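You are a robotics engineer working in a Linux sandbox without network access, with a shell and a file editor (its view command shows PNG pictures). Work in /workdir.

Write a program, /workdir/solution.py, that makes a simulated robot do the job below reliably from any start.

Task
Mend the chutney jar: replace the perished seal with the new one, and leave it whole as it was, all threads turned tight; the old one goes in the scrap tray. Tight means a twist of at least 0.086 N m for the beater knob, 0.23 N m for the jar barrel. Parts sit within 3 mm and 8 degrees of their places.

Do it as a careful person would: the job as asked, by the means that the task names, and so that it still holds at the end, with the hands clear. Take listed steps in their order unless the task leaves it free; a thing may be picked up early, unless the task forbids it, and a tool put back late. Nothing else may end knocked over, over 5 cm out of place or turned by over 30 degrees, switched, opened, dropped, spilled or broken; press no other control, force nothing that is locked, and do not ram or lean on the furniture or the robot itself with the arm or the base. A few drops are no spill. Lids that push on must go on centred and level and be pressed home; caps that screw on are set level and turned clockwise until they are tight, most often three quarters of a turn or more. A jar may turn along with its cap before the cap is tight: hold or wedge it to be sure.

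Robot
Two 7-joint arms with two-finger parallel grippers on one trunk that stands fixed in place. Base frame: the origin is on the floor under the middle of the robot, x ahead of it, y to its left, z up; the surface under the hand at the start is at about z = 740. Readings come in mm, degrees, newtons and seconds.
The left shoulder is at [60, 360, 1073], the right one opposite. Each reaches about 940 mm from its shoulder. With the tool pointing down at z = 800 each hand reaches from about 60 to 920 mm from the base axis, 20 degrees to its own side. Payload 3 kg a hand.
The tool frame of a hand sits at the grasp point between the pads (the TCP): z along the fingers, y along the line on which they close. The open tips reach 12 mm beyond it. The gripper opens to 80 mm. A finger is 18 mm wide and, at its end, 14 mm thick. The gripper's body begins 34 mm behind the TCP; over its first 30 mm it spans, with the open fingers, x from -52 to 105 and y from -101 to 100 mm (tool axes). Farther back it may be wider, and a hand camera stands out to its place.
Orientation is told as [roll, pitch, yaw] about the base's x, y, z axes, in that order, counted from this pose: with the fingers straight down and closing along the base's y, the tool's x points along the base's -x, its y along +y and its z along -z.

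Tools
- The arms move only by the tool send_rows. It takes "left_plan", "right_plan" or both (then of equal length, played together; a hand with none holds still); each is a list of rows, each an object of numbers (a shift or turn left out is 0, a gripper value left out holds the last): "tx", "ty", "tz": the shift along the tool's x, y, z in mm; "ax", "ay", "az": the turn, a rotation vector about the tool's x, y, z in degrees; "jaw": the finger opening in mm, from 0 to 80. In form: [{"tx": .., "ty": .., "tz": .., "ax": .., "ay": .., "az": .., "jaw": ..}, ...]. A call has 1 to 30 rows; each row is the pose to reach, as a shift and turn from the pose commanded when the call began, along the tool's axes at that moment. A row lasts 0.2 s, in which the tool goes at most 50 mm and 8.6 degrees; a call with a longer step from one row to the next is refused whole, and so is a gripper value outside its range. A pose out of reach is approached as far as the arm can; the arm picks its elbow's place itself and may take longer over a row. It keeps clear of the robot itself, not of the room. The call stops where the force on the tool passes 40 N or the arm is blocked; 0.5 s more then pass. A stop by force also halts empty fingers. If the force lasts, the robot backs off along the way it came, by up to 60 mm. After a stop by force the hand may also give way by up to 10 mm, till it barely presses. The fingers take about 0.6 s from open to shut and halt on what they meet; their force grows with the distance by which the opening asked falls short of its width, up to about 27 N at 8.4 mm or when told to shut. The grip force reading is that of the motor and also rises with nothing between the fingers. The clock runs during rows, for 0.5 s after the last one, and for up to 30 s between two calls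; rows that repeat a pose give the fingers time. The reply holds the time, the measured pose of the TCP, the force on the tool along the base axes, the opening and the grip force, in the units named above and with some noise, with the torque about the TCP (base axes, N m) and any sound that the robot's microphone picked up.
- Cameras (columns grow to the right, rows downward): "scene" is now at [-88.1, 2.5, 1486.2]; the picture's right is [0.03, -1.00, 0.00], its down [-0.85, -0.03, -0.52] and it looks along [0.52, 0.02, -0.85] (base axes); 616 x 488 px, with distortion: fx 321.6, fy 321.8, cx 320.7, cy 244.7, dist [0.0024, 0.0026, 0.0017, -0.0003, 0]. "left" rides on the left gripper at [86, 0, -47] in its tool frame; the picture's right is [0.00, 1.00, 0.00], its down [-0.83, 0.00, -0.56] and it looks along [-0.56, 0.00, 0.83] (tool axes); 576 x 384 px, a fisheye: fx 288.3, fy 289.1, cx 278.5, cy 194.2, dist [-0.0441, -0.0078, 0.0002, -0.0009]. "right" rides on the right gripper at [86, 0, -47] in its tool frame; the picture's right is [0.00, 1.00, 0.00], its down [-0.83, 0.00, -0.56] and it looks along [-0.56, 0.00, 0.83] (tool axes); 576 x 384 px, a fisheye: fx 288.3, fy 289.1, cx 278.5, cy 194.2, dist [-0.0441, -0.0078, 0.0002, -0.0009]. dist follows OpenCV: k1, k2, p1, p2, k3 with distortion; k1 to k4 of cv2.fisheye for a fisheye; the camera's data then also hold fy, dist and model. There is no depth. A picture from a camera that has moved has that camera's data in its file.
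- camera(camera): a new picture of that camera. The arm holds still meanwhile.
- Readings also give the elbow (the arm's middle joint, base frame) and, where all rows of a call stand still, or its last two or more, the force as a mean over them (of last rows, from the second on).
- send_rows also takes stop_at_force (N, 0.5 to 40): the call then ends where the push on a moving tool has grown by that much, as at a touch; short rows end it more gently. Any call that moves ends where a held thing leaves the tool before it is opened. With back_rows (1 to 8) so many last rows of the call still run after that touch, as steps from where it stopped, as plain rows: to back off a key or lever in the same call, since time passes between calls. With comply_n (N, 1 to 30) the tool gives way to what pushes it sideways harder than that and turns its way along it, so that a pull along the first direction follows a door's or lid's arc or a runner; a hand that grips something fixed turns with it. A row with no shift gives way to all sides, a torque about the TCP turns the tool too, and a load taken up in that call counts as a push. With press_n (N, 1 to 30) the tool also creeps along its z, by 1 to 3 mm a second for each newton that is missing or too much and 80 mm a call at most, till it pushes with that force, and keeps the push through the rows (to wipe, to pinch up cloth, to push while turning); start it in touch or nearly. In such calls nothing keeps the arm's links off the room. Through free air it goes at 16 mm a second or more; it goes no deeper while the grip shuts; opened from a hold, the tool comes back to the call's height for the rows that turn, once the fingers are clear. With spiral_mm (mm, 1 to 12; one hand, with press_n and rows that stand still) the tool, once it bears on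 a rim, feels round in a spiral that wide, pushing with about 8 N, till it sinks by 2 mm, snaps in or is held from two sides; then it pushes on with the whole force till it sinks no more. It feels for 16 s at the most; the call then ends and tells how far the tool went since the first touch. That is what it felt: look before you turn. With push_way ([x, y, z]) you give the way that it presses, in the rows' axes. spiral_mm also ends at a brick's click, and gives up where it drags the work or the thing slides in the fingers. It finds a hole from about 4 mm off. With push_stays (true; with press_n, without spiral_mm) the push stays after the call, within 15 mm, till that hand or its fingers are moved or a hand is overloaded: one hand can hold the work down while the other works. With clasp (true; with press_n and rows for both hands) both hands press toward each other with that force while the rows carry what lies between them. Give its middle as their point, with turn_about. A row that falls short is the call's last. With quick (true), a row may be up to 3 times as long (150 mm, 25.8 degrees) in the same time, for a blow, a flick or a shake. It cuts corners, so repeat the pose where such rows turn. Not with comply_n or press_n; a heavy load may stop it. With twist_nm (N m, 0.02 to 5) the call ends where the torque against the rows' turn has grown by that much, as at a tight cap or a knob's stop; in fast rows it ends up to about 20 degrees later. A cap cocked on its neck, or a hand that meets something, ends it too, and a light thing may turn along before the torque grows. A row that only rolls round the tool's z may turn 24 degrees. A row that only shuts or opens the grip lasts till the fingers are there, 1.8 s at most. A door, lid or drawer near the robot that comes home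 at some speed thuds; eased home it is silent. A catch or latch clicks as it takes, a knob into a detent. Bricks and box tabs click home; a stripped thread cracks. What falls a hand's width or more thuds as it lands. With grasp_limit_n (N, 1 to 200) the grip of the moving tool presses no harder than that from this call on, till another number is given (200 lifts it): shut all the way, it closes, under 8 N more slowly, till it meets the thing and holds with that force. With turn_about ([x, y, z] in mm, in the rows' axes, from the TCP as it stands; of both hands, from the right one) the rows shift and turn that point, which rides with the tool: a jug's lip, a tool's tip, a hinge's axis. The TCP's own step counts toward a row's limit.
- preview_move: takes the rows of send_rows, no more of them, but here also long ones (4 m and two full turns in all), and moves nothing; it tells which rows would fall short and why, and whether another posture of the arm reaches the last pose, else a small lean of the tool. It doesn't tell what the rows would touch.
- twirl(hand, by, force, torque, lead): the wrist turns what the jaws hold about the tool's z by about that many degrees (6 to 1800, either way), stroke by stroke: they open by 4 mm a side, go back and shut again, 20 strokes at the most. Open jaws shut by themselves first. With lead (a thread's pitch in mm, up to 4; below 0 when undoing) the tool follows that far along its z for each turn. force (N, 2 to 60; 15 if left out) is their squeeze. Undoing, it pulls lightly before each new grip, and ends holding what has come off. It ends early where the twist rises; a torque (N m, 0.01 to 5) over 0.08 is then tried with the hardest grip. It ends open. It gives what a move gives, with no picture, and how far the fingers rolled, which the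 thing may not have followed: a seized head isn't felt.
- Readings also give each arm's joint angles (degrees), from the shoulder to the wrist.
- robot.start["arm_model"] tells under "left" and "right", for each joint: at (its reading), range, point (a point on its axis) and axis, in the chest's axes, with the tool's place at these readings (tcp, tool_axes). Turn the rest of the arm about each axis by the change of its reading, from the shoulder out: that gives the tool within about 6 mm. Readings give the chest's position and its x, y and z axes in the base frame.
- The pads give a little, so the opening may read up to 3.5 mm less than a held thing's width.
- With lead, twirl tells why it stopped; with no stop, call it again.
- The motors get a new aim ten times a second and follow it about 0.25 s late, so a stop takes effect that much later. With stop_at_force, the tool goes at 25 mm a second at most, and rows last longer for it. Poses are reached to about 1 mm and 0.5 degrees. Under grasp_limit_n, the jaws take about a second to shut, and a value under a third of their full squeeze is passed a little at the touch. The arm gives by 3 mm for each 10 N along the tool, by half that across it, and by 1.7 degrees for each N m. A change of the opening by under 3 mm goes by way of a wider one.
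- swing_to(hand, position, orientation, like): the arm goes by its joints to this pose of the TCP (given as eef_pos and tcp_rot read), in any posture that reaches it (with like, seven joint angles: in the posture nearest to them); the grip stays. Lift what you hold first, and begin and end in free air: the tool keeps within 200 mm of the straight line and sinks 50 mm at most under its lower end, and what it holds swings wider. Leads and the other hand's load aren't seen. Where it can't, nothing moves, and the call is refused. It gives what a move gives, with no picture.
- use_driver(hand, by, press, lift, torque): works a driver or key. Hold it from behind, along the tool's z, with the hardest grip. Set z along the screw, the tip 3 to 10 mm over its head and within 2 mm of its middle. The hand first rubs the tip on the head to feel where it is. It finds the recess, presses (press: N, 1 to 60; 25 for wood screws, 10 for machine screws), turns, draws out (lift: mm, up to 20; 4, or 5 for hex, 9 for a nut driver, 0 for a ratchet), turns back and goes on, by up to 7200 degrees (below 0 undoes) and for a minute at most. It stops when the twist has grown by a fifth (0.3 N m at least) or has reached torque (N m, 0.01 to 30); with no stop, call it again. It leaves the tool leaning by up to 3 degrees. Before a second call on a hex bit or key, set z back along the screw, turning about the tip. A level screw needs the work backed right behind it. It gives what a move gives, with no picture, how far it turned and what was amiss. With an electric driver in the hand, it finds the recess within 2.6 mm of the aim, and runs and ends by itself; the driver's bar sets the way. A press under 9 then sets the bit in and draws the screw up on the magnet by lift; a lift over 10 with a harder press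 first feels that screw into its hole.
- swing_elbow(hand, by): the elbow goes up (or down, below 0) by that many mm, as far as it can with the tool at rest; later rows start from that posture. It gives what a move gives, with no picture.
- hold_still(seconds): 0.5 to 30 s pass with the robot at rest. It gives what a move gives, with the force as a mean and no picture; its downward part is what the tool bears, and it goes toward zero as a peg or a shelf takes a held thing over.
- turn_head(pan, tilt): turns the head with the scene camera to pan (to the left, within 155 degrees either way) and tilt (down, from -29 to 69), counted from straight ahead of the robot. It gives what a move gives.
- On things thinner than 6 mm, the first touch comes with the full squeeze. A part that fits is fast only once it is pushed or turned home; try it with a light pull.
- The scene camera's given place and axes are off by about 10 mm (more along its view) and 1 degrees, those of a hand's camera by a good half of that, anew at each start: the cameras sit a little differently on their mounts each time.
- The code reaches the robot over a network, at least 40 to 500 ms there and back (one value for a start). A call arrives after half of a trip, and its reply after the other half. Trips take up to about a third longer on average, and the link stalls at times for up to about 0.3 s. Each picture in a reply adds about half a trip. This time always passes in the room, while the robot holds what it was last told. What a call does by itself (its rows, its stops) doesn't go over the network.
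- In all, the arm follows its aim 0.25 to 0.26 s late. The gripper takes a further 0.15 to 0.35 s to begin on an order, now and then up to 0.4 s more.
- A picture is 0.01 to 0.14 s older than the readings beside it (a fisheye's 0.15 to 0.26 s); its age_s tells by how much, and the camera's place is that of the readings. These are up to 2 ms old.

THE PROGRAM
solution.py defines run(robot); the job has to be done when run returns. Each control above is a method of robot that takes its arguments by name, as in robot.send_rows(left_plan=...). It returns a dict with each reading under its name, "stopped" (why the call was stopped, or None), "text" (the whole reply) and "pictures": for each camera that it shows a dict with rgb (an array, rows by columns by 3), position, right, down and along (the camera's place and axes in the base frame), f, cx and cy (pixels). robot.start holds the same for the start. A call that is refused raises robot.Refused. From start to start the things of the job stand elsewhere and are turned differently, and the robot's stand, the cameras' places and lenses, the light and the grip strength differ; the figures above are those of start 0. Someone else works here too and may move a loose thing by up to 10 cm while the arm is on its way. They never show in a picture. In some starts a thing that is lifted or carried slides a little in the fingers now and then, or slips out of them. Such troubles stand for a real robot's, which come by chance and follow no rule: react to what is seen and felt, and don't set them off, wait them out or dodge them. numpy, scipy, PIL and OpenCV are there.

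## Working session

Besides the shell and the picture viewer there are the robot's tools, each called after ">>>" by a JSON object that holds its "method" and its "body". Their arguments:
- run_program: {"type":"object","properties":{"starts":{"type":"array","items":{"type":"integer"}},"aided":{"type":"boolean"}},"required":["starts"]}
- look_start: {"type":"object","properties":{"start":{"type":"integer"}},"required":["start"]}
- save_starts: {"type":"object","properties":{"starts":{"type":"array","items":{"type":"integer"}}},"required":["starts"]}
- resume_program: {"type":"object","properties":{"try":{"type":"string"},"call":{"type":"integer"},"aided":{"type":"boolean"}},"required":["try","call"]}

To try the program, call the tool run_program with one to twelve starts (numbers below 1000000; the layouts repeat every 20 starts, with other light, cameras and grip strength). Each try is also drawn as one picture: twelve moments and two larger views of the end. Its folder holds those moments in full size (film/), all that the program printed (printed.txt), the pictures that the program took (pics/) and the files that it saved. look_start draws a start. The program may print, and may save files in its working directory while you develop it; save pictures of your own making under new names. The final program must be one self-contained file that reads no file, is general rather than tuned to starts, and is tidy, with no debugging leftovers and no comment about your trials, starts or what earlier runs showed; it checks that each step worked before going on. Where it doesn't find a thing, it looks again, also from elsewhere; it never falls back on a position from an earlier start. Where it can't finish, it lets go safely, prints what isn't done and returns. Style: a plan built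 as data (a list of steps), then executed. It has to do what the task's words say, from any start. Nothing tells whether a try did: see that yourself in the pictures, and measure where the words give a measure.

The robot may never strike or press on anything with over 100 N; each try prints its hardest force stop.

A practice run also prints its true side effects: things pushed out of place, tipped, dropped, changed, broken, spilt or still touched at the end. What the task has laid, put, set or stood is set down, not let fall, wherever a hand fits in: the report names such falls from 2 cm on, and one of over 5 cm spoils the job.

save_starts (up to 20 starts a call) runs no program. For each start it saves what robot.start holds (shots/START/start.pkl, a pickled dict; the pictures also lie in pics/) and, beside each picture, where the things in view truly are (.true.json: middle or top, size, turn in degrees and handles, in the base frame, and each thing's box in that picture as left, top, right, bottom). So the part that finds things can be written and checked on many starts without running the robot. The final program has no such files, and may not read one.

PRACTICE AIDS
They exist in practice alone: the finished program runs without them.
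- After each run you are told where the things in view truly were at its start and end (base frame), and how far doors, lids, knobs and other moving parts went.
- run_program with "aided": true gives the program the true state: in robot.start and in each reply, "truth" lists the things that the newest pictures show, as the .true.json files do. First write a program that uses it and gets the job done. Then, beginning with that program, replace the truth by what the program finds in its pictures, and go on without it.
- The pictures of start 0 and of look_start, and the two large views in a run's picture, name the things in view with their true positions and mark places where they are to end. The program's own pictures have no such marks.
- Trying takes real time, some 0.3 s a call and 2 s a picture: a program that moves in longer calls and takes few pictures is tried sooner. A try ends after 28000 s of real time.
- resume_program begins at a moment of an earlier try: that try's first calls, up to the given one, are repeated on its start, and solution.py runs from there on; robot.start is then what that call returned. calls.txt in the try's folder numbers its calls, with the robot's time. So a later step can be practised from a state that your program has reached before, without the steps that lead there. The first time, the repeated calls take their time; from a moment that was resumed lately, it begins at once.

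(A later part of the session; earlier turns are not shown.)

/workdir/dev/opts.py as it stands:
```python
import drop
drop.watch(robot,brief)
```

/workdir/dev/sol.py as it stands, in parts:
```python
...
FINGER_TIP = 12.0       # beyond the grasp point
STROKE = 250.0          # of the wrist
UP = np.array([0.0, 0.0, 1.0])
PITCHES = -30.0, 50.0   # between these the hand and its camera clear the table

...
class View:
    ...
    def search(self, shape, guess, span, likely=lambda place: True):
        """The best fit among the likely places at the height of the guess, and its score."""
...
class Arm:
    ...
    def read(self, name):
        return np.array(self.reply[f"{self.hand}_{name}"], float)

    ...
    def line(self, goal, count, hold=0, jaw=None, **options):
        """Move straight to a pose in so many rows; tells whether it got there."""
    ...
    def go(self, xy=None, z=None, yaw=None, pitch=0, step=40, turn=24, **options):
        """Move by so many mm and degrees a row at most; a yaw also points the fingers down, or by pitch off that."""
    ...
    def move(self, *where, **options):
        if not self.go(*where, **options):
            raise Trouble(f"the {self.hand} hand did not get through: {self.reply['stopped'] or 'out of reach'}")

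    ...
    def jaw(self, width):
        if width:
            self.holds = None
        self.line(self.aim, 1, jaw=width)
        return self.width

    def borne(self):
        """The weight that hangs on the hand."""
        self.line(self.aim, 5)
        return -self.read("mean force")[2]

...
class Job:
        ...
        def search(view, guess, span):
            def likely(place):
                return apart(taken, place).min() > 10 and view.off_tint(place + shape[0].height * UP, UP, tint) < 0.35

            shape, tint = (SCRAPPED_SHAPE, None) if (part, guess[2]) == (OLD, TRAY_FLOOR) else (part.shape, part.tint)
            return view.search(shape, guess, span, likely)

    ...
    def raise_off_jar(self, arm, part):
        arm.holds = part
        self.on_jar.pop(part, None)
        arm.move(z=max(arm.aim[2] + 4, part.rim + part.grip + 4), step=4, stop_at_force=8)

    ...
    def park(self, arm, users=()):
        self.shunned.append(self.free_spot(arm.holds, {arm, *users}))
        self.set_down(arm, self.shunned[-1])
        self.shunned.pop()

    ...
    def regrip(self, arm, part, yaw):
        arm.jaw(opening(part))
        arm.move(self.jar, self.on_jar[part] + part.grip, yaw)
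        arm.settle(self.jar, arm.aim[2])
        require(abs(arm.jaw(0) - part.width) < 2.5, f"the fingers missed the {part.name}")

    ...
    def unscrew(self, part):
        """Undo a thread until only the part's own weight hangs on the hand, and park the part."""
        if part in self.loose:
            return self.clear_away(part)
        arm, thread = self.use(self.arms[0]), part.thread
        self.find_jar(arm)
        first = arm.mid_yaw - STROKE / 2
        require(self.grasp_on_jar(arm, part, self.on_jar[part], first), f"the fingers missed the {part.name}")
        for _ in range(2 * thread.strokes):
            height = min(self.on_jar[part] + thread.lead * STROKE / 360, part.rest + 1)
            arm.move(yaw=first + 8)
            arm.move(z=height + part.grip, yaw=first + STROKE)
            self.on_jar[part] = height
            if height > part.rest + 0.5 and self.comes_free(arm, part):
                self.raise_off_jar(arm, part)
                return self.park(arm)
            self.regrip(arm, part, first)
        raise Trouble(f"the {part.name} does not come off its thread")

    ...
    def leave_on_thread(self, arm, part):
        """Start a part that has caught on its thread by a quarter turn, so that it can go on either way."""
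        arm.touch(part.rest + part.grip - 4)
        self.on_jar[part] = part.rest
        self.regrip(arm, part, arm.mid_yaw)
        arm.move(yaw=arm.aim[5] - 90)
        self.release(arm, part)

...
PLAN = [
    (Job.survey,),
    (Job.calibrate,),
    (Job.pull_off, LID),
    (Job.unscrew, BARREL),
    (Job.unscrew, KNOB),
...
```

```bash
cd /workdir; grep -E ">>>|TRUTH" runs/042_start205/log.txt | sed -E 's/ *TRUTH.*(jar holder[^ ]*).*/   \1/' | paste - - | cut -c1-100 | head -18; n=$(grep -n "screw on the knob" runs/042_start205/log.txt | tail -1| cut -d: -f1); sed -n "$((n)),+130p" runs/042_start205/log.txt | grep -v TRUTH | grep -E "twist|STOP|TWIST|TOP" | sed 's/ e \[[-0-9,]*\]//; s/ j \[[-0-9,]*\]//; s/ t [0-9.]* p / /' | cut -c1-150 | head -24
```

```text
>>> survey	   jar holder[641,-42,754]y-89t0
>>> calibrate	   jar holder[641,-42,754]y-89t0
>>> pull off the lid	   jar holder[641,-42,754]y-89t0
>>> unscrew the barrel	   jar holder[641,-42,754]y-89t0
>>> unscrew the knob	   jar holder[643,-41,754]y157t0
>>> lift off the beater	   jar holder[643,-41,754]y157t0
>>> lift off the thrust washer	   jar holder[643,-41,754]y157t0
>>> lift off the nylon washer	   jar holder[643,-41,754]y157t0
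>>> scrap the perished seal	   jar holder[643,-41,754]y157t0
>>> slide on the new seal	   jar holder[643,-41,754]y157t0
>>> slide on the nylon washer	   jar holder[643,-41,754]y157t0
>>> slide on the thrust washer	   jar holder[643,-41,754]y157t0
>>> slide on the beater	   jar holder[643,-41,754]y157t0
>>> screw on the knob	   jar holder[643,-41,754]y157t0
>>> screw on the barrel	   jar holder[643,-41,754]y157t0
>>>   the barrel slipped out of the right hand	   jar holder[643,-41,754]y157t0
>>> press on the lid	   jar holder[642,-41,754]y154t0
>>> clear off	   jar holder[642,-41,754]y154t0
407  r {stop_: 2.5} [642.8,-39.6,844.9] r [0.0,0.0,0.0] F [0.4,-0.6,0.9] Tz -0.01 w 21.2 44.5 STOP row 8 
413  r {stop_: 2.5} [641.9,-39.8,843.8] r [0.0,0.0,0.0] F [-0.2,0.0,-0.1] Tz 0.01 w 21.2 44.8 STOP row 10 
419  r {stop_: 2.5} [642.4,-39.5,844.5] r [0.0,0.0,0.0] F [-0.5,-0.5,0.8] Tz 0.03 w 21.2 45.2 STOP row 9 
424  r {stop_: 2.5} [642.2,-40.0,841.2] r [0.0,0.0,0.0] F [0.3,0.7,0.1] Tz 0.0 w 21.5 44.8 STOP row 4 
429  r {twist: 0.09} [643.0,-40.9,841.7] r [0.1,0.0,-48.3] F [0.3,-2.5,2.5] Tz 0.03 w 21.5 45.6
433  r {twist: 0.09} [642.4,-40.2,840.8] r [0.1,0.2,-48.2] F [0.1,-1.4,0.0] Tz 0.01 w 21.5 44.9
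439  r {twist: 0.09} [643.1,-40.4,838.9] r [-0.1,0.1,-47.9] F [-0.1,-0.3,0.3] Tz 0.02 w 21.6 45.4
444  r {twist: 0.09} [642.8,-40.7,839.7] r [-0.2,0.0,-48.6] F [0.8,-3.8,1.3] Tz 0.0 w 21.7 44.9
448  r {twist: 0.09} [642.9,-40.8,839.3] r [-0.1,0.1,-48.5] F [1.5,-4.1,2.6] Tz -0.01 w 21.9 45.3
453  r {twist: 0.09} [643.0,-41.9,837.5] r [-0.4,0.1,-48.4] F [1.2,-2.8,1.6] Tz 0.0 w 21.7 44.7
459  r {twist: 0.09} [641.8,-39.6,837.5] r [-0.1,-0.3,-48.1] F [0.4,-1.8,2.9] Tz -0.03 w 21.3 44.9
464  r {twist: 0.09} [641.9,-40.1,835.8] r [0.0,0.0,-48.1] F [-0.6,-1.6,0.2] Tz -0.02 w 21.4 44.9
471  r {twist: 0.09} [642.7,-40.9,836.3] r [-0.2,-0.2,28.6] F [1.4,-0.9,0.9] Tz -0.04 w 21.6 45.1 STOP row 16 the torque grew by the amount asked
   TWIST 0.1466666666666667
482  r {stop_: 2.5} [642.2,-39.8,847.2] r [0.1,0.1,0.7] F [0.5,0.0,1.1] Tz -0.01 w 0.0 33.2 STOP row 14 
   TOP knob 0.20000000000004547
494  r  [497.8,-369.3,921.2] r [0.4,0.2,0.0] F [-0.2,0.1,0.3] Tz 0.01 w 0.0 33.5 STOP row 4 the held thing left the tool
```

```bash
cd /workdir; n=$(grep -n ">>> unscrew the barrel" runs/042_start205/log.txt | head -1| cut -d: -f1); sed -n "$((n)),+72p" runs/042_start205/log.txt | grep -v TRUTH | sed 's/ e \[[-0-9,]*\]//; s/ j \[[-0-9,]*\]//; s/ t [0-9.]* p / /' | cut -c1-120 | sed -n '4,44p'; python - <<'E'
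import glob,re
out=[]
for f in sorted(glob.glob('/workdir/runs/03[69]*/log.txt')+glob.glob('/workdir/runs/04*/log.txt')):
    L=open(f).read().split('\n'); i=[k for k,l in enumerate(L) if l=='>>> unscrew the barrel']
    if not i: continue
    j=[k for k in range(i[0],len(L)) if re.search(r' w 6[78]\.\d \d\d',L[k])]
    tz=[float(re.search(r'Tz (\S+)',L[k])[1]) for k in j[:3]]
    y=[int(m) for m in re.findall(r'jar holder\[[^]]*\]y(-?\d+)',' '.join(L[i[0]:]))][:2]
    out.append(f"{f.split('start')[1][:-8]}:{tz[1]}/{(y[-1]-y[0]+180)%360-180}/g{re.search(r' w \S+ (\d+)',L[j[0]])[1]}")
print(' '.join(out))
E
```

```text
60  r  [640.1,-41.0,926.0] r [0.1,-0.1,0.1] F [-0.4,-0.9,-0.4] Tz 0.0 w 44.1 0.0
61 camera right jar
   search 8 [641.5 -41.1 778. ] 0.55
   search 110 [641.5  -41.08 778.  ] 0.55
   FOUND jar [641.5  -41.08 778.  ]
62  r  [640.6,-40.6,925.5] r [0.2,0.1,-46.6] F [0.1,-0.7,1.4] Tz 0.01 w 44.1 0.0
63  r  [640.7,-40.8,925.4] r [0.2,0.1,-46.2] F [-0.5,0.4,0.2] Tz -0.02 w 79.9 0.1
64  r {stop_: 5} [641.2,-42.2,854.0] r [0.2,0.1,-46.2] F [-0.5,-1.2,-0.2] Tz -0.01 w 79.9 0.1
65  r {stop_: 5} [640.3,-41.3,850.8] r [0.2,0.1,-46.2] F [-0.1,-0.4,-0.6] Tz 0.02 w 79.9 0.0
66  r  [641.7,-41.2,850.9] r [-0.2,-0.2,-46.2] F [-0.2,-0.6,0.3] Tz -0.01 w 79.9 0.2
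67  r  [641.8,-41.1,850.9] r [-0.2,-0.3,-46.2] F [0.6,0.3,0.4] Tz -0.01 w 67.9 45.2
68  r  [641.6,-41.9,850.9] r [-0.3,-0.2,-38.8] F [-2.9,-1.3,0.7] Tz -0.35 w 67.9 45.0
69  r  [642.0,-41.4,853.7] r [0.0,-0.4,-155.8] F [-3.2,-3.0,1.5] Tz -0.06 w 67.9 44.9
70  r  [641.9,-41.6,853.7] r [-0.1,-0.3,-155.6] F [-0.2,-0.5,0.0] Tz 0.02 w 80.0 0.0
71  r  [642.2,-42.5,852.8] r [-0.1,0.3,-46.4] F [0.2,-0.3,0.5] Tz 0.02 w 80.0 0.1
72  r  [641.6,-41.6,852.6] r [-0.2,-0.4,-45.9] F [-0.7,0.7,-0.1] Tz 0.04 w 80.0 0.1
73  r  [641.5,-40.8,852.5] r [0.2,-0.1,-45.9] F [0.0,-1.0,-0.3] Tz -0.01 w 80.0 0.1
74  r  [641.2,-40.9,852.5] r [0.2,-0.2,-45.9] F [0.4,0.5,-0.6] Tz 0.0 w 66.9 44.8
75  r  [641.2,-41.1,852.7] r [0.1,-0.1,-37.8] F [-0.8,0.1,0.2] Tz -0.01 w 66.9 45.1
76  r  [641.7,-40.1,855.4] r [0.2,-0.2,-155.7] F [0.6,-1.5,-0.8] Tz 0.04 w 66.9 45.5
77  r  [641.7,-40.3,855.5] r [-0.2,0.1,-155.8] F [-0.3,0.2,0.2] Tz -0.01 w 80.0 0.0
78  r  [641.6,-39.8,856.2] r [0.1,0.1,-46.3] F [0.0,-0.1,0.0] Tz 0.01 w 80.0 0.1
79  r  [641.4,-40.8,854.8] r [0.1,0.1,-45.7] F [0.2,0.3,0.3] Tz -0.01 w 80.0 0.0
80  r  [641.5,-40.8,854.9] r [0.1,0.1,-45.7] F [-0.2,0.0,0.3] Tz 0.0 w 67.6 44.5
81  r  [641.5,-40.8,855.0] r [0.1,0.1,-37.8] F [-0.6,0.3,0.4] Tz -0.02 w 67.6 45.0
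82  r  [641.4,-41.3,855.7] r [0.4,0.0,-155.8] F [-0.2,0.5,-0.9] Tz -0.03 w 67.6 44.8
83  r  [641.3,-41.7,859.6] r [0.3,0.0,-156.0] F [0.1,-0.2,-1.5] Tz -0.03 w 67.6 44.8
84  r  [641.3,-41.6,859.5] r [0.3,0.0,-156.0] F [0.4,0.0,-1.8] Tz -0.02 w 67.6 45.0
85  r  [641.5,-41.7,862.7] r [0.3,0.0,-156.0] F [0.8,-0.5,-0.6] Tz -0.01 w 67.6 45.1
86  r  [641.4,-41.6,863.2] r [0.3,0.0,-156.0] F [-0.7,-0.4,-0.8] Tz -0.02 w 67.6 44.9
87  r  [641.3,-41.1,868.7] r [0.3,0.0,-156.0] F [-0.3,-0.7,-1.5] Tz 0.0 w 67.5 44.1
88  r  [641.3,-41.0,868.6] r [0.3,0.0,-156.0] F [0.4,0.2,-2.6] Tz 0.01 w 67.5 44.4
89  r {stop_: 6} [641.3,-41.1,868.6] r [0.3,0.0,-156.0] F [0.0,-0.4,-0.8] Tz -0.04 w 67.5 44.2 STOP row 5 
90  r  [641.3,-41.1,868.7] r [0.3,0.0,-156.0] F [0.1,0.2,0.0] Tz 0.04 w 79.8 0.1
91  r  [641.7,-40.6,856.0] r [-0.2,-0.1,-46.2] F [0.6,0.5,-0.8] Tz 0.02 w 79.8 0.1
92  r  [641.9,-41.4,857.3] r [-0.1,0.0,-45.8] F [-0.2,0.0,-0.3] Tz 0.04 w 79.8 0.1
93  r  [641.9,-41.4,857.2] r [-0.1,0.0,-45.8] F [0.5,0.4,-0.5] Tz 0.01 w 67.3 45.0
94  r  [641.8,-42.4,857.5] r [0.0,-0.1,-38.6] F [-0.9,-1.0,0.0] Tz -0.53 w 67.3 45.1
95  r  [642.9,-41.4,856.8] r [0.0,0.2,-156.2] F [-0.3,-1.2,-0.6] Tz -0.54 w 67.5 45.2
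96  r  [641.6,-41.1,860.4] r [0.0,0.1,-155.7] F [-0.7,-0.5,-1.8] Tz 0.01 w 67.5 44.9
97  r  [641.7,-41.3,860.1] r [0.0,0.2,-155.7] F [0.0,0.3,-1.6] Tz 0.03 w 67.5 45.2
102:-0.38/0/g27 108:-0.39/0/g41 120:-0.32/1/g41 140:-0.34/1/g39 141:-0.42/0/g32 142:-0.32/1/g36 143:-0.43/0/g27 144:-0.32/1/g37 145:-0.35/0/g38 146:-0.43/1/g30 147:-0.41/0/g25 148:-0.39/0/g34 149:-0.35/0/g32 150:-0.38/0/g28 151:-0.37/0/g34 152:-0.37/0/g28 153:-0.43/0/g27 154:-0.35/0/g23 155:-0.4/1/g24 156:-0.42/1/g29 157:-0.41/0/g39 158:-0.33/0/g23 159:-0.36/0/g38 160:-0.37/0/g35 161:-0.39/0/g36 162:-0.34/0/g41 165:-0.39/1/g38 152:-0.37/0/g28 172:-0.33/0/g33 173:-0.39/0/g42 174:-0.38/0/g24 175:-0.39/0/g40 176:-0.37/1/g39 177:-0.39/0/g22 178:-0.37/0/g29 179:-0.33/0/g23 187:-0.38/0/g41 205:-0.35/-114/g45 206:-0.41/0/g29
```

```bash
cd /workdir; python - <<'E'
p='dev/sol.py'; s=open(p).read()
def rep(a,b):
    global s
    assert s.count(a)==1,(s.count(a),a)
    s=s.replace(a,b)
rep('''        for _ in range(2 * thread.strokes):
            height = min(self.on_jar[part] + thread.lead * STROKE / 360, part.rest + 1)
            arm.move(yaw=first + 8)
            arm.move(z=height + part.grip, yaw=first + STROKE)
            self.on_jar[part] = height
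            if height > part.rest + 0.5 and self.comes_free(arm, part):
                self.raise_off_jar(arm, part)
                return self.park(arm)
            self.regrip(arm, part, first)
''','''        for stroke in range(2 * thread.strokes):
            height = min(self.on_jar[part] + thread.lead * STROKE / 360, part.rest + 1)
            arm.move(yaw=first + 8)
            jammed = stroke and abs(arm.read("wrist_torque")[2]) > JAM
            if jammed or not arm.go(z=height + part.grip, yaw=first + STROKE, twist_nm=JAM):
                self.leave_on_thread(arm, part)
            elif height > part.rest + 0.5 and self.comes_free(arm, part):
                self.raise_off_jar(arm, part)
                return self.park(arm)
            else:
                self.on_jar[part] = height
            self.regrip(arm, part, first)
''')
rep('''STROKE = 250.0          # of the wrist
''','''STROKE = 250.0          # of the wrist
JAM = 0.25              # against more twist than this a loosened thread is not undone: the jar would turn along
''')
open(p,'w').write(s)
E
cat > dev/recatch.py <<'E'
# harness only: lets a threaded part slide back onto its thread while it is being weighed
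import sol, numpy as np
def install(robot,brief):
    J=sol.Job; cf=J.comes_free; done=[]; rng=np.random.default_rng(int(abs(robot.start['left_ft_force'][0])*1e5))
    def comes_free(arm,part):
        if part in done: return cf(arm,part)
        done.append(part); when=rng.integers(0,3 if part is sol.BARREL else 2); borne=arm.borne; n=[0]
        def b():
            if n[0]==when: w=arm.width; arm.line(arm.aim,2,jaw=min(80,w+5)); arm.jaw(0); robot.say('   SLID',part.name,when)
            n[0]+=1; r=borne(); robot.say('   BORNE',round(r,2)); return r
        arm.borne=b
        try: r=cf(arm,part); brief.append(f' {part.name}{when}:{r}'); return r
        finally: del arm.borne
    J.comes_free=staticmethod(comes_free)
    lt=J.leave_on_thread
    def leave(job,arm,part): brief.append(f' leave Tz{arm.read("wrist_torque")[2]}'); return lt(job,arm,part)
    J.leave_on_thread=leave
    sol.PLAN[5:]=[]
E
printf 'import drop,recatch\ndrop.watch(robot,brief); recatch.install(robot,brief)\n' > dev/opts.py; awk 'length>120{print FNR": "$0}' dev/sol.py; sed -n '/def leave_on_thread/,/def give_up/p' dev/sol.py
```

```text
    def leave_on_thread(self, arm, part):
        """Start a part that has caught on its thread by a quarter turn, so that it can go on either way."""
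        arm.touch(part.rest + part.grip - 4)
        self.on_jar[part] = part.rest
        self.regrip(arm, part, arm.mid_yaw)
        arm.move(yaw=arm.aim[5] - 90)
        self.release(arm, part)

    def give_up(self):
```

>>> {"method": "run_program", "body": {"starts": [180,181,182,183,192,193], "aided": true}}

```text
start 180: the program ran to its end; ended at 1165 s after 477 calls; force stops 0; side effects: none; picture: runs/043_start180/film.png
truly, at the start (base frame, mm): jar holder middle [465.0, -62.0, 754.0], turned -64.0 degrees; jar foot middle [460.0, -64.0, 790.0], turned -64.0 degrees; new seal middle [555.0, 230.0, 760.0], turned -116.0 degrees; jar barrel middle [465.0, -62.0, 822.0], turned -64.0 degrees; chutney jar lid middle [465.0, -62.0, 879.0], turned -64.0 degrees; scrap top [646.0, -68.0, 744.0], turned -49.0 degrees; spares board middle [555.0, 230.0, 751.0], turned -116.0 degrees; chutney jar leaflet middle [834.0, 222.0, 873.0], turned -91.0 degrees; scrap tray middle [646.0, -68.0, 751.0], turned -49.0 degrees
truly, at the end (base frame, mm): jar holder middle [464.0, -62.0, 754.0], turned -63.0 degrees; jar foot middle [459.0, -64.0, 790.0], turned -64.0 degrees; new seal middle [555.0, 230.0, 760.0], turned -116.0 degrees; nylon washer middle [463.0, -62.0, 800.0], turned -64.0 degrees; thrust washer middle [463.0, -62.0, 806.0], turned -64.0 degrees; wire beater middle [463.0, -62.0, 815.0], turned -64.0 degrees; beater knob middle [151.0, 128.0, 57.0], turned -91.0 degrees; jar barrel middle [668.0, -307.0, 784.0], turned 117.0 degrees; chutney jar lid middle [565.0, 69.0, 759.0], turned -144.0 degrees; perished seal middle [463.0, -62.0, 792.0], turned -64.0 degrees; scrap top [646.0, -68.0, 744.0], turned -49.0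 degrees; chutney jar leaflet middle [834.0, 222.0, 873.0], turned -91.0 degrees; spares board middle [555.0, 230.0, 751.0], turned -116.0 degrees
barrel0:True|knob1:True|the knob slipped out of the right hand|[........................]|ABORT the knob is nowhere to be seen ; real min 24

start 181: the program ran to its end; ended at 452 s after 262 calls; force stops 0; side effects: none; picture: runs/043_start181/film.png
truly, at the start (base frame, mm): jar holder middle [600.0, 134.0, 754.0], turned -50.0 degrees; jar foot middle [596.0, 131.0, 790.0], turned -50.0 degrees; new seal middle [540.0, 417.0, 760.0], turned -92.0 degrees; jar barrel middle [600.0, 134.0, 822.0], turned -50.0 degrees; chutney jar lid middle [600.0, 134.0, 879.0], turned -50.0 degrees; scrap top [579.0, -172.0, 744.0], turned -126.0 degrees; spares board middle [540.0, 417.0, 751.0], turned -92.0 degrees; scrap tray middle [579.0, -172.0, 751.0], turned -126.0 degrees; chutney jar leaflet middle [830.0, 354.0, 873.0], turned -92.0 degrees
truly, at the end (base frame, mm): jar holder middle [599.0, 134.0, 754.0], turned -46.0 degrees; jar foot middle [595.0, 132.0, 790.0], turned -46.0 degrees; new seal middle [540.0, 417.0, 760.0], turned -92.0 degrees; wire beater middle [598.0, 135.0, 815.0], turned -47.0 degrees; beater knob middle [636.0, -48.0, 749.0], turned -127.0 degrees; jar barrel middle [735.0, -221.0, 784.0], turned -73.0 degrees; chutney jar lid middle [500.0, -21.0, 759.0], turned -175.0 degrees; scrap top [579.0, -172.0, 744.0], turned -126.0 degrees; scrap tray middle [579.0, -172.0, 751.0], turned -126.0 degrees; spares board middle [540.0, 417.0, 751.0], turned -92.0 degrees; chutney jar leaflet middle [830.0, 354.0, 873.0], turned -92.0 degrees
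barrel0:False|leave Tz-0.54|knob1:False|leave Tz-0.26|The jar is mended. ; real min 8

start 182: the program ran to its end; ended at 447 s after 243 calls; force stops 0; side effects: none; picture: runs/043_start182/film.png
truly, at the start (base frame, mm): jar holder middle [762.0, -70.0, 754.0], turned -35.0 degrees; jar foot middle [759.0, -74.0, 790.0], turned -35.0 degrees; new seal middle [726.0, 235.0, 760.0], turned -87.0 degrees; jar barrel middle [762.0, -70.0, 822.0], turned -35.0 degrees; chutney jar lid middle [762.0, -70.0, 879.0], turned -35.0 degrees; scrap top [719.0, -287.0, 744.0], turned -85.0 degrees; scrap tray middle [719.0, -287.0, 751.0], turned -85.0 degrees; spares board middle [726.0, 235.0, 751.0], turned -87.0 degrees
truly, at the end (base frame, mm): jar holder middle [761.0, -70.0, 754.0], turned -31.0 degrees; jar foot middle [759.0, -75.0, 790.0], turned -30.0 degrees; new seal middle [726.0, 235.0, 760.0], turned -87.0 degrees; beater knob middle [643.0, 9.0, 749.0], turned -90.0 degrees; jar barrel middle [573.0, -357.0, 784.0], turned -33.0 degrees; chutney jar lid middle [623.0, -160.0, 759.0], turned -153.0 degrees; scrap top [719.0, -287.0, 744.0], turned -85.0 degrees; spares board middle [726.0, 235.0, 751.0], turned -87.0 degrees; scrap tray middle [719.0, -287.0, 751.0], turned -85.0 degrees; chutney jar leaflet middle [989.0, 145.0, 873.0], turned -90.0 degrees
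barrel0:False|leave Tz-0.49|knob1:True|the knob slipped out of the right hand|leave Tz0.01|The jar is mended. ; real min 8

start 183: the program ran to its end; ended at 374 s after 229 calls; force stops 0; side effects: none; picture: runs/043_start183/film.png
truly, at the start (base frame, mm): jar holder middle [650.0, -94.0, 754.0], turned -128.0 degrees; jar foot middle [646.0, -92.0, 790.0], turned -128.0 degrees; new seal middle [666.0, 204.0, 760.0], turned -108.0 degrees; jar barrel middle [650.0, -94.0, 822.0], turned -128.0 degrees; chutney jar lid middle [650.0, -94.0, 879.0], turned -128.0 degrees; scrap top [678.0, -320.0, 744.0], turned -79.0 degrees; spares board middle [666.0, 204.0, 751.0], turned -108.0 degrees
truly, at the end (base frame, mm): jar holder middle [650.0, -95.0, 754.0], turned -128.0 degrees; jar foot middle [646.0, -93.0, 790.0], turned -128.0 degrees; new seal middle [666.0, 204.0, 760.0], turned -108.0 degrees; wire beater middle [649.0, -96.0, 815.0], turned -128.0 degrees; beater knob middle [608.0, -220.0, 749.0], turned -145.0 degrees; jar barrel middle [554.0, -409.0, 784.0], turned 65.0 degrees; chutney jar lid middle [600.0, 54.0, 759.0], turned 152.0 degrees; scrap top [678.0, -320.0, 744.0], turned -79.0 degrees; scrap tray middle [678.0, -320.0, 751.0], turned -79.0 degrees; spares board middle [666.0, 204.0, 751.0], turned -108.0 degrees
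barrel0:True|knob0:False|leave Tz-0.28|The jar is mended. ; real min 7

start 192: the program ran to its end; ended at 536 s after 263 calls; force stops 0; side effects: none; picture: runs/043_start192/film.png
truly, at the start (base frame, mm): jar holder middle [621.0, 117.0, 754.0], turned -79.0 degrees; jar foot middle [616.0, 116.0, 790.0], turned -79.0 degrees; new seal middle [669.0, 302.0, 760.0], turned -76.0 degrees; jar barrel middle [621.0, 117.0, 822.0], turned -79.0 degrees; chutney jar lid middle [621.0, 117.0, 879.0], turned -79.0 degrees; scrap top [629.0, -68.0, 744.0], turned -163.0 degrees; spares board middle [669.0, 302.0, 751.0], turned -76.0 degrees; scrap tray middle [629.0, -68.0, 751.0], turned -163.0 degrees
truly, at the end (base frame, mm): jar holder middle [620.0, 116.0, 754.0], turned -75.0 degrees; jar foot middle [617.0, 114.0, 790.0], turned -74.0 degrees; new seal middle [669.0, 302.0, 760.0], turned -76.0 degrees; nylon washer middle [622.0, 115.0, 800.0], turned -74.0 degrees; beater knob middle [534.0, 17.0, 749.0], turned -160.0 degrees; jar barrel middle [553.0, -284.0, 784.0], turned -100.0 degrees; chutney jar lid middle [728.0, -188.0, 759.0], turned 156.0 degrees; perished seal middle [622.0, 115.0, 792.0], turned -74.0 degrees; scrap top [629.0, -68.0, 744.0], turned -163.0 degrees; scrap tray middle [629.0, -68.0, 751.0], turned -163.0 degrees; spares board middle [669.0, 302.0, 751.0], turned -76.0 degrees
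barrel2:False|leave Tz-0.4|knob1:True|the knob slipped out of the right hand|leave Tz0.0|The jar is mended. ; real min 10

start 193: the program ran to its end; ended at 381 s after 230 calls; force stops 0; side effects: none; picture: runs/043_start193/film.png
truly, at the start (base frame, mm): jar holder middle [412.0, 97.0, 754.0], turned -132.0 degrees; jar foot middle [408.0, 100.0, 790.0], turned -132.0 degrees; new seal middle [522.0, 406.0, 760.0], turned -103.0 degrees; jar barrel middle [412.0, 97.0, 822.0], turned -132.0 degrees; chutney jar lid middle [412.0, 97.0, 879.0], turned -132.0 degrees; scrap top [566.0, -132.0, 744.0], turned -92.0 degrees; scrap tray middle [566.0, -132.0, 751.0], turned -92.0 degrees; chutney jar leaflet middle [794.0, 310.0, 873.0], turned -95.0 degrees; spares board middle [522.0, 406.0, 751.0], turned -103.0 degrees
truly, at the end (base frame, mm): jar holder middle [412.0, 98.0, 754.0], turned -129.0 degrees; jar foot middle [408.0, 100.0, 790.0], turned -130.0 degrees; new seal middle [522.0, 406.0, 760.0], turned -103.0 degrees; nylon washer middle [411.0, 97.0, 800.0], turned -131.0 degrees; wire beater middle [411.0, 97.0, 815.0], turned -130.0 degrees; beater knob middle [505.0, 3.0, 749.0], turned 67.0 degrees; jar barrel middle [733.0, -202.0, 784.0], turned -168.0 degrees; chutney jar lid middle [413.0, -86.0, 759.0], turned 117.0 degrees; scrap top [566.0, -132.0, 744.0], turned -92.0 degrees; scrap tray middle [566.0, -132.0, 751.0], turned -92.0 degrees; spares board middle [522.0, 406.0, 751.0], turned -103.0 degrees; chutney jar leaflet middle [794.0, 310.0, 873.0], turned -95.0 degrees
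barrel2:False|leave Tz-0.51|knob0:True|The jar is mended. ; real min 7
```

```bash
cd /workdir; n=$(grep -n "SLID knob" runs/043_start180/log.txt | head -1| cut -d: -f1); sed -n "$((n-5)),$((n+32))p" runs/043_start180/log.txt | sed 's/ e \[[-0-9,]*\]//; s/ j \[[-0-9,]*\]//; s/ t [0-9.]* p / /; s/ Tz [-0-9.]*//' | sed -E 's/TRUTH.*(beater knob[^ ]*).*/\1/' | cut -c1-120
```

```text
171  r  [462.5,-61.5,847.1] r [0.2,0.3,-141.8] F [-0.6,0.2,0.6] w 21.7 29.4
   BORNE 0.27
172  r  [462.2,-62.1,850.6] r [0.2,0.3,-141.8] F [0.7,-0.2,0.3] w 21.7 29.0
173  r  [462.0,-61.9,850.7] r [0.2,0.2,-141.8] F [0.4,0.9,1.1] w 26.8 0.0 heard=thud
174  r  [462.0,-61.9,850.7] r [0.2,0.2,-141.8] F [-0.1,1.0,-0.2] w 0.0 22.4
   SLID knob 1
175  r  [462.0,-61.9,850.7] r [0.2,0.2,-141.8] F [-0.3,-0.4,0.1] w 0.0 22.7
   BORNE -0.22
176  r  [462.4,-62.3,856.8] r [0.2,0.3,-141.8] F [0.5,0.4,0.0] w 0.0 22.8
177  r  [462.2,-62.0,856.8] r [0.2,0.3,-141.8] F [0.3,-0.3,0.2] w 0.0 22.4
   BORNE 0.1
178  r  [462.1,-61.8,863.6] r [0.2,0.2,-141.8] F [0.0,0.2,0.5] w 0.0 22.7
179  r  [462.2,-61.7,863.6] r [0.2,0.2,-141.8] F [0.8,-0.5,0.8] w 0.0 23.0
   BORNE -0.09
180  r  [462.1,-61.8,871.1] r [0.2,0.3,-141.8] F [-0.8,0.6,0.4] w 0.0 22.9
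181  r  [462.2,-61.8,871.0] r [0.2,0.2,-141.8] F [0.3,0.7,0.0] w 0.0 22.6
   BORNE -0.07
182  r {stop_: 8} [462.1,-62.0,874.8] r [0.2,0.2,-141.8] F [-0.1,0.4,-0.6] w 0.0 23.0
>>>   the knob slipped out of the right hand
      beater knob[151,128,57]y-91t86
183  r  [462.1,-61.9,874.7] r [0.2,0.3,-141.5] F [0.1,-0.6,0.1] w 44.2 0.1
184  l  [379.8,560.0,1080.1] r [0.0,-0.1,0.2] F [0.1,1.1,0.1] w 79.7 0.0
185  r  [462.5,-61.8,875.0] r [-0.2,-0.1,-0.4] F [-0.8,0.1,0.7] w 44.2 0.0
186  r  [462.4,-61.7,874.9] r [-0.2,-0.1,0.2] F [0.6,0.1,-0.4] w 44.2 0.1
187  r  [462.4,-61.7,874.9] r [-0.2,-0.1,0.2] F [-0.2,0.2,-0.4] w 36.2 0.1
188  r {stop_: 5} [462.6,-61.6,846.9] r [-0.2,-0.1,0.2] F [-0.7,0.0,0.0] w 36.2 0.0
189  r {stop_: 5} [462.5,-61.7,842.3] r [-0.2,-0.1,0.2] F [-0.4,0.4,0.6] w 36.2 0.2
190  r  [462.4,-61.6,842.3] r [-0.2,-0.1,0.2] F [-0.4,0.0,0.0] w 0.1 22.4
191  r  [462.4,-61.6,842.3] r [-0.2,-0.1,0.2] F [0.8,0.2,0.2] w 36.2 0.0
192  r  [462.4,-60.8,856.4] r [-0.2,-0.1,0.2] F [-0.9,0.9,0.4] w 36.2 0.0
193  r  [462.4,-61.3,856.2] r [-0.2,-0.1,0.2] F [0.1,-0.2,0.6] w 80.3 0.0
194  r  [462.4,-61.3,856.2] r [-0.2,-0.1,0.2] F [-0.6,-0.3,0.3] w 80.3 0.0
195  r  [483.5,-54.8,856.8] r [-0.2,0.0,0.2] F [0.2,0.0,-0.4] w 80.3 0.0
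196  r  [484.2,-55.6,890.5] r [-0.1,-0.1,-49.6] F [0.8,-0.4,0.5] w 80.3 0.1
197 camera right far_knob
198  r  [484.0,-55.1,890.3] r [-0.2,-0.2,40.1] F [-0.2,-0.2,0.0] w 80.3 0.0
199 camera right far_knob
200  r  [483.8,-55.5,890.4] r [0.1,0.5,130.4] F [0.1,0.8,0.2] w 80.3 0.0
```

```bash
cd /workdir; grep -n "JAM" dev/sol.py; grep -n "def unscrew" dev/sol.py; wc -l dev/sol.py; head -20 solution.py
```

```text
28:JAM = 0.25              # against more twist than this a loosened thread is not undone: the jar would turn along
1104:            jammed = stroke and abs(arm.read("wrist_torque")[2]) > JAM
1105:            if jammed or not arm.go(z=height + part.grip, yaw=first + STROKE, twist_nm=JAM):
1093:    def unscrew(self, part):
1417 dev/sol.py
import sys
sys.path.insert(0,'/workdir/dev')
from launch import run
```

```bash
cd /workdir; sed -n 1,120p dev/sol.py
```

```text
"""Mend the chutney jar: take it apart, change the seal and build it up again.

Lengths are in mm, angles in degrees, forces in N and twists in N m, all in the base frame.
The job itself is PLAN, at the end of this file.
"""
import re
from collections import namedtuple
from functools import lru_cache
from itertools import product

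import cv2
import numpy as np
from scipy import ndimage
from scipy.optimize import least_squares, minimize
from scipy.spatial.transform import Rotation

# ---------------------------------------------------------------- the things

TABLE = 740.0
TRAY_FLOOR, TRAY_RIM = 744.0, 762.0
SPARE_SEAT = 756.0      # underside of the new seal on its peg
HOLDER_PLATE, HOLDER_RIM = 754.0, 768.0
FOOT_RING, FOOT_TOP = 778.4, 787.0
SPINDLE_STEP = 816.0    # where its thread ends and the thicker shaft begins
REACH = 775.0           # from the shoulder, with the fingers pointing down
FINGER_TIP = 12.0       # beyond the grasp point
STROKE = 250.0          # of the wrist
JAM = 0.25              # against more twist than this a loosened thread is not undone: the jar would turn along
UP = np.array([0.0, 0.0, 1.0])
PITCHES = -30.0, 50.0   # between these the hand and its camera clear the table

# An arc that shows in pictures of a round thing.  Its ends are counted from the side that faces
# the camera; the sign tells whether the colour channel rises (+1) or falls (-1) outward.
Edge = namedtuple("Edge", "radius height first last channel sign")
CHANNELS = {"blue": (-0.5, -0.5, 1), "warm": (1, 0, -1), "red": (1, -1, 0), "light": (0.33, 0.33, 0.33)}


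def washer(radius, height, far, near):
    return Edge(radius, height, 90, 270, *far), Edge(radius, 0, -80, 80, *near), Edge(3.27, height, 0, 350, "light", 1)


LID_RING = Edge(29.1, 12.4, -135, 135, "blue", 1)
LID_SHAPE = LID_RING, Edge(35.2, 10.1, -135, 135, "blue", -1)
BARREL_SHAPE = Edge(34.0, 88, 0, 355, "light", -1), Edge(32.3, 88, 0, 355, "light", 1)
NEAR_RIM_SHAPE = Edge(34.0, 88, -95, 95, "light", -1), Edge(32.3, 88, -95, 95, "light", 1)
KNOB_SHAPE = (Edge(10.1, 16.2, 90, 270, "light", 1), Edge(8.3, 0.5, -45, 45, "light", 1),
              Edge(11, 7.2, 55, 90, "light", 1), Edge(11, 7.2, -90, -55, "light", 1))
BEATER_SHAPE = Edge(8.7, 8, 0, 355, "light", -1), Edge(3.27, 8, 0, 350, "light", 1)
BRASS_SHAPE = washer(11.2, 6, ("warm", -1), ("warm", -1))
NYLON_SHAPE = Edge(13.3, 6, 0, 355, "light", -1), Edge(3.27, 6, 0, 350, "light", 1)
NEW_SHAPE = washer(9.5, 9, ("red", -1), ("red", -1))
OLD_SHAPE = washer(9.5, 9, ("warm", -1), ("light", 1))
SCRAPPED_SHAPE = washer(9.5, 9, ("red", 1), ("red", 1))
FOOT_SHAPE = (Edge(30.0, 1.6, -75, 75, "blue", 1),
              Edge(29.7, 8, 85, 125, "blue", 1), Edge(29.7, 8, -125, -85, "blue", 1),
              Edge(35.5, -1, 60, 115, "blue", -1), Edge(35.5, -1, -115, -60, "blue", -1))


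def bored(radius, height):
    return (radius, -height / 2, height / 2), (3.27, -height / 2, height / 2)


# To find them lying any way up, the parts as cylinders: radius, from and to, counted from the middle of the first.
SOLIDS = {
    "lid": ((35.2, -2.3, 2.3), (31, -8.8, -2.3), (29.1, 0, 3.6), (10.4, 17, 30.2)),
    "barrel": ((34, -44, 44), (34, -44, -28)),
    "knob": ((10.8, -6.1, 6.3), (7.2, -11.4, -6.1), (3, -11.4, -6.1)),
    "beater": bored(8.7, 8),
    "thrust washer": bored(11.4, 6),
    "nylon washer": bored(13.3, 6),
    "perished seal": bored(9.5, 9),
    "new seal": bored(9.5, 9),
}

# lead: mm a turn; strokes: to come off; snug: the twist that ends the running down;
# tight: the twist aimed for, in steps of creep degrees; enough: the least that is accepted;
# weight: with more than that on the hand, the jar's foot hangs on the part.
Thread = namedtuple("Thread", "lead strokes snug tight creep enough weight")

# Heights of the underside: seat in the whole jar, rest when only set on, rim when it has missed its way in.
# grip: height of the grasp point over the underside; width: the opening that a good hold reads;
# tint: the logarithms of red over green and of green over blue, relative to the table.
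Part = namedtuple("Part", "name seat rest rim height radius grip width shape tint thread", defaults=[None, None])
GREY = 0.1, 0.0
LID = Part("lid", 859, 860.5, 866, 39, 35, 33, 20.8, LID_SHAPE)
BARREL = Part("barrel", 778, 784, 788, 88, 34, 72, 67.2, BARREL_SHAPE, None, Thread(4, 3, 0.17, 0.38, 2, 0.30, 2.2))
KNOB = Part("knob", 817, 822.8, 827, 18, 11, 19, 21.8, KNOB_SHAPE, GREY, Thread(1, 10, 0.09, 0.14, 4, 0.12, 1.0))
BEATER = Part("beater", 809, 809, 827, 12, 20, 14, 21.3, BEATER_SHAPE, GREY)
BRASS = Part("thrust washer", 803, 803, 827, 6, 12, 13.5, 22.3, BRASS_SHAPE, (0.31, 0.93))
NYLON = Part("nylon washer", 797, 797, 827, 6, 14, 13.5, 26.5, NYLON_SHAPE, GREY)
OLD = Part("perished seal", 788, 788, 827, 9, 10, 14, 18.7, OLD_SHAPE, GREY)
NEW = Part("new seal", 788, 788, 827, 9, 10, 14, 18.7, NEW_SHAPE, (0.81, 0.62))


class Trouble(Exception):
    """A step did not work out."""


class Hopeless(Trouble):
    """Trouble that another attempt would not mend."""


def require(condition, complaint):
    if not condition:
        raise Trouble(complaint)


def apart(a, b):
    return np.linalg.norm(np.asarray(a)[..., :2] - np.asarray(b)[..., :2], axis=-1)


def heading(angle):
    return np.stack([np.cos(np.radians(angle)), np.sin(np.radians(angle))], -1)


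def bearing(way):
    return np.degrees(np.arctan2(way[..., 1], way[..., 0]))


def nearest(angle, wanted, period):
```

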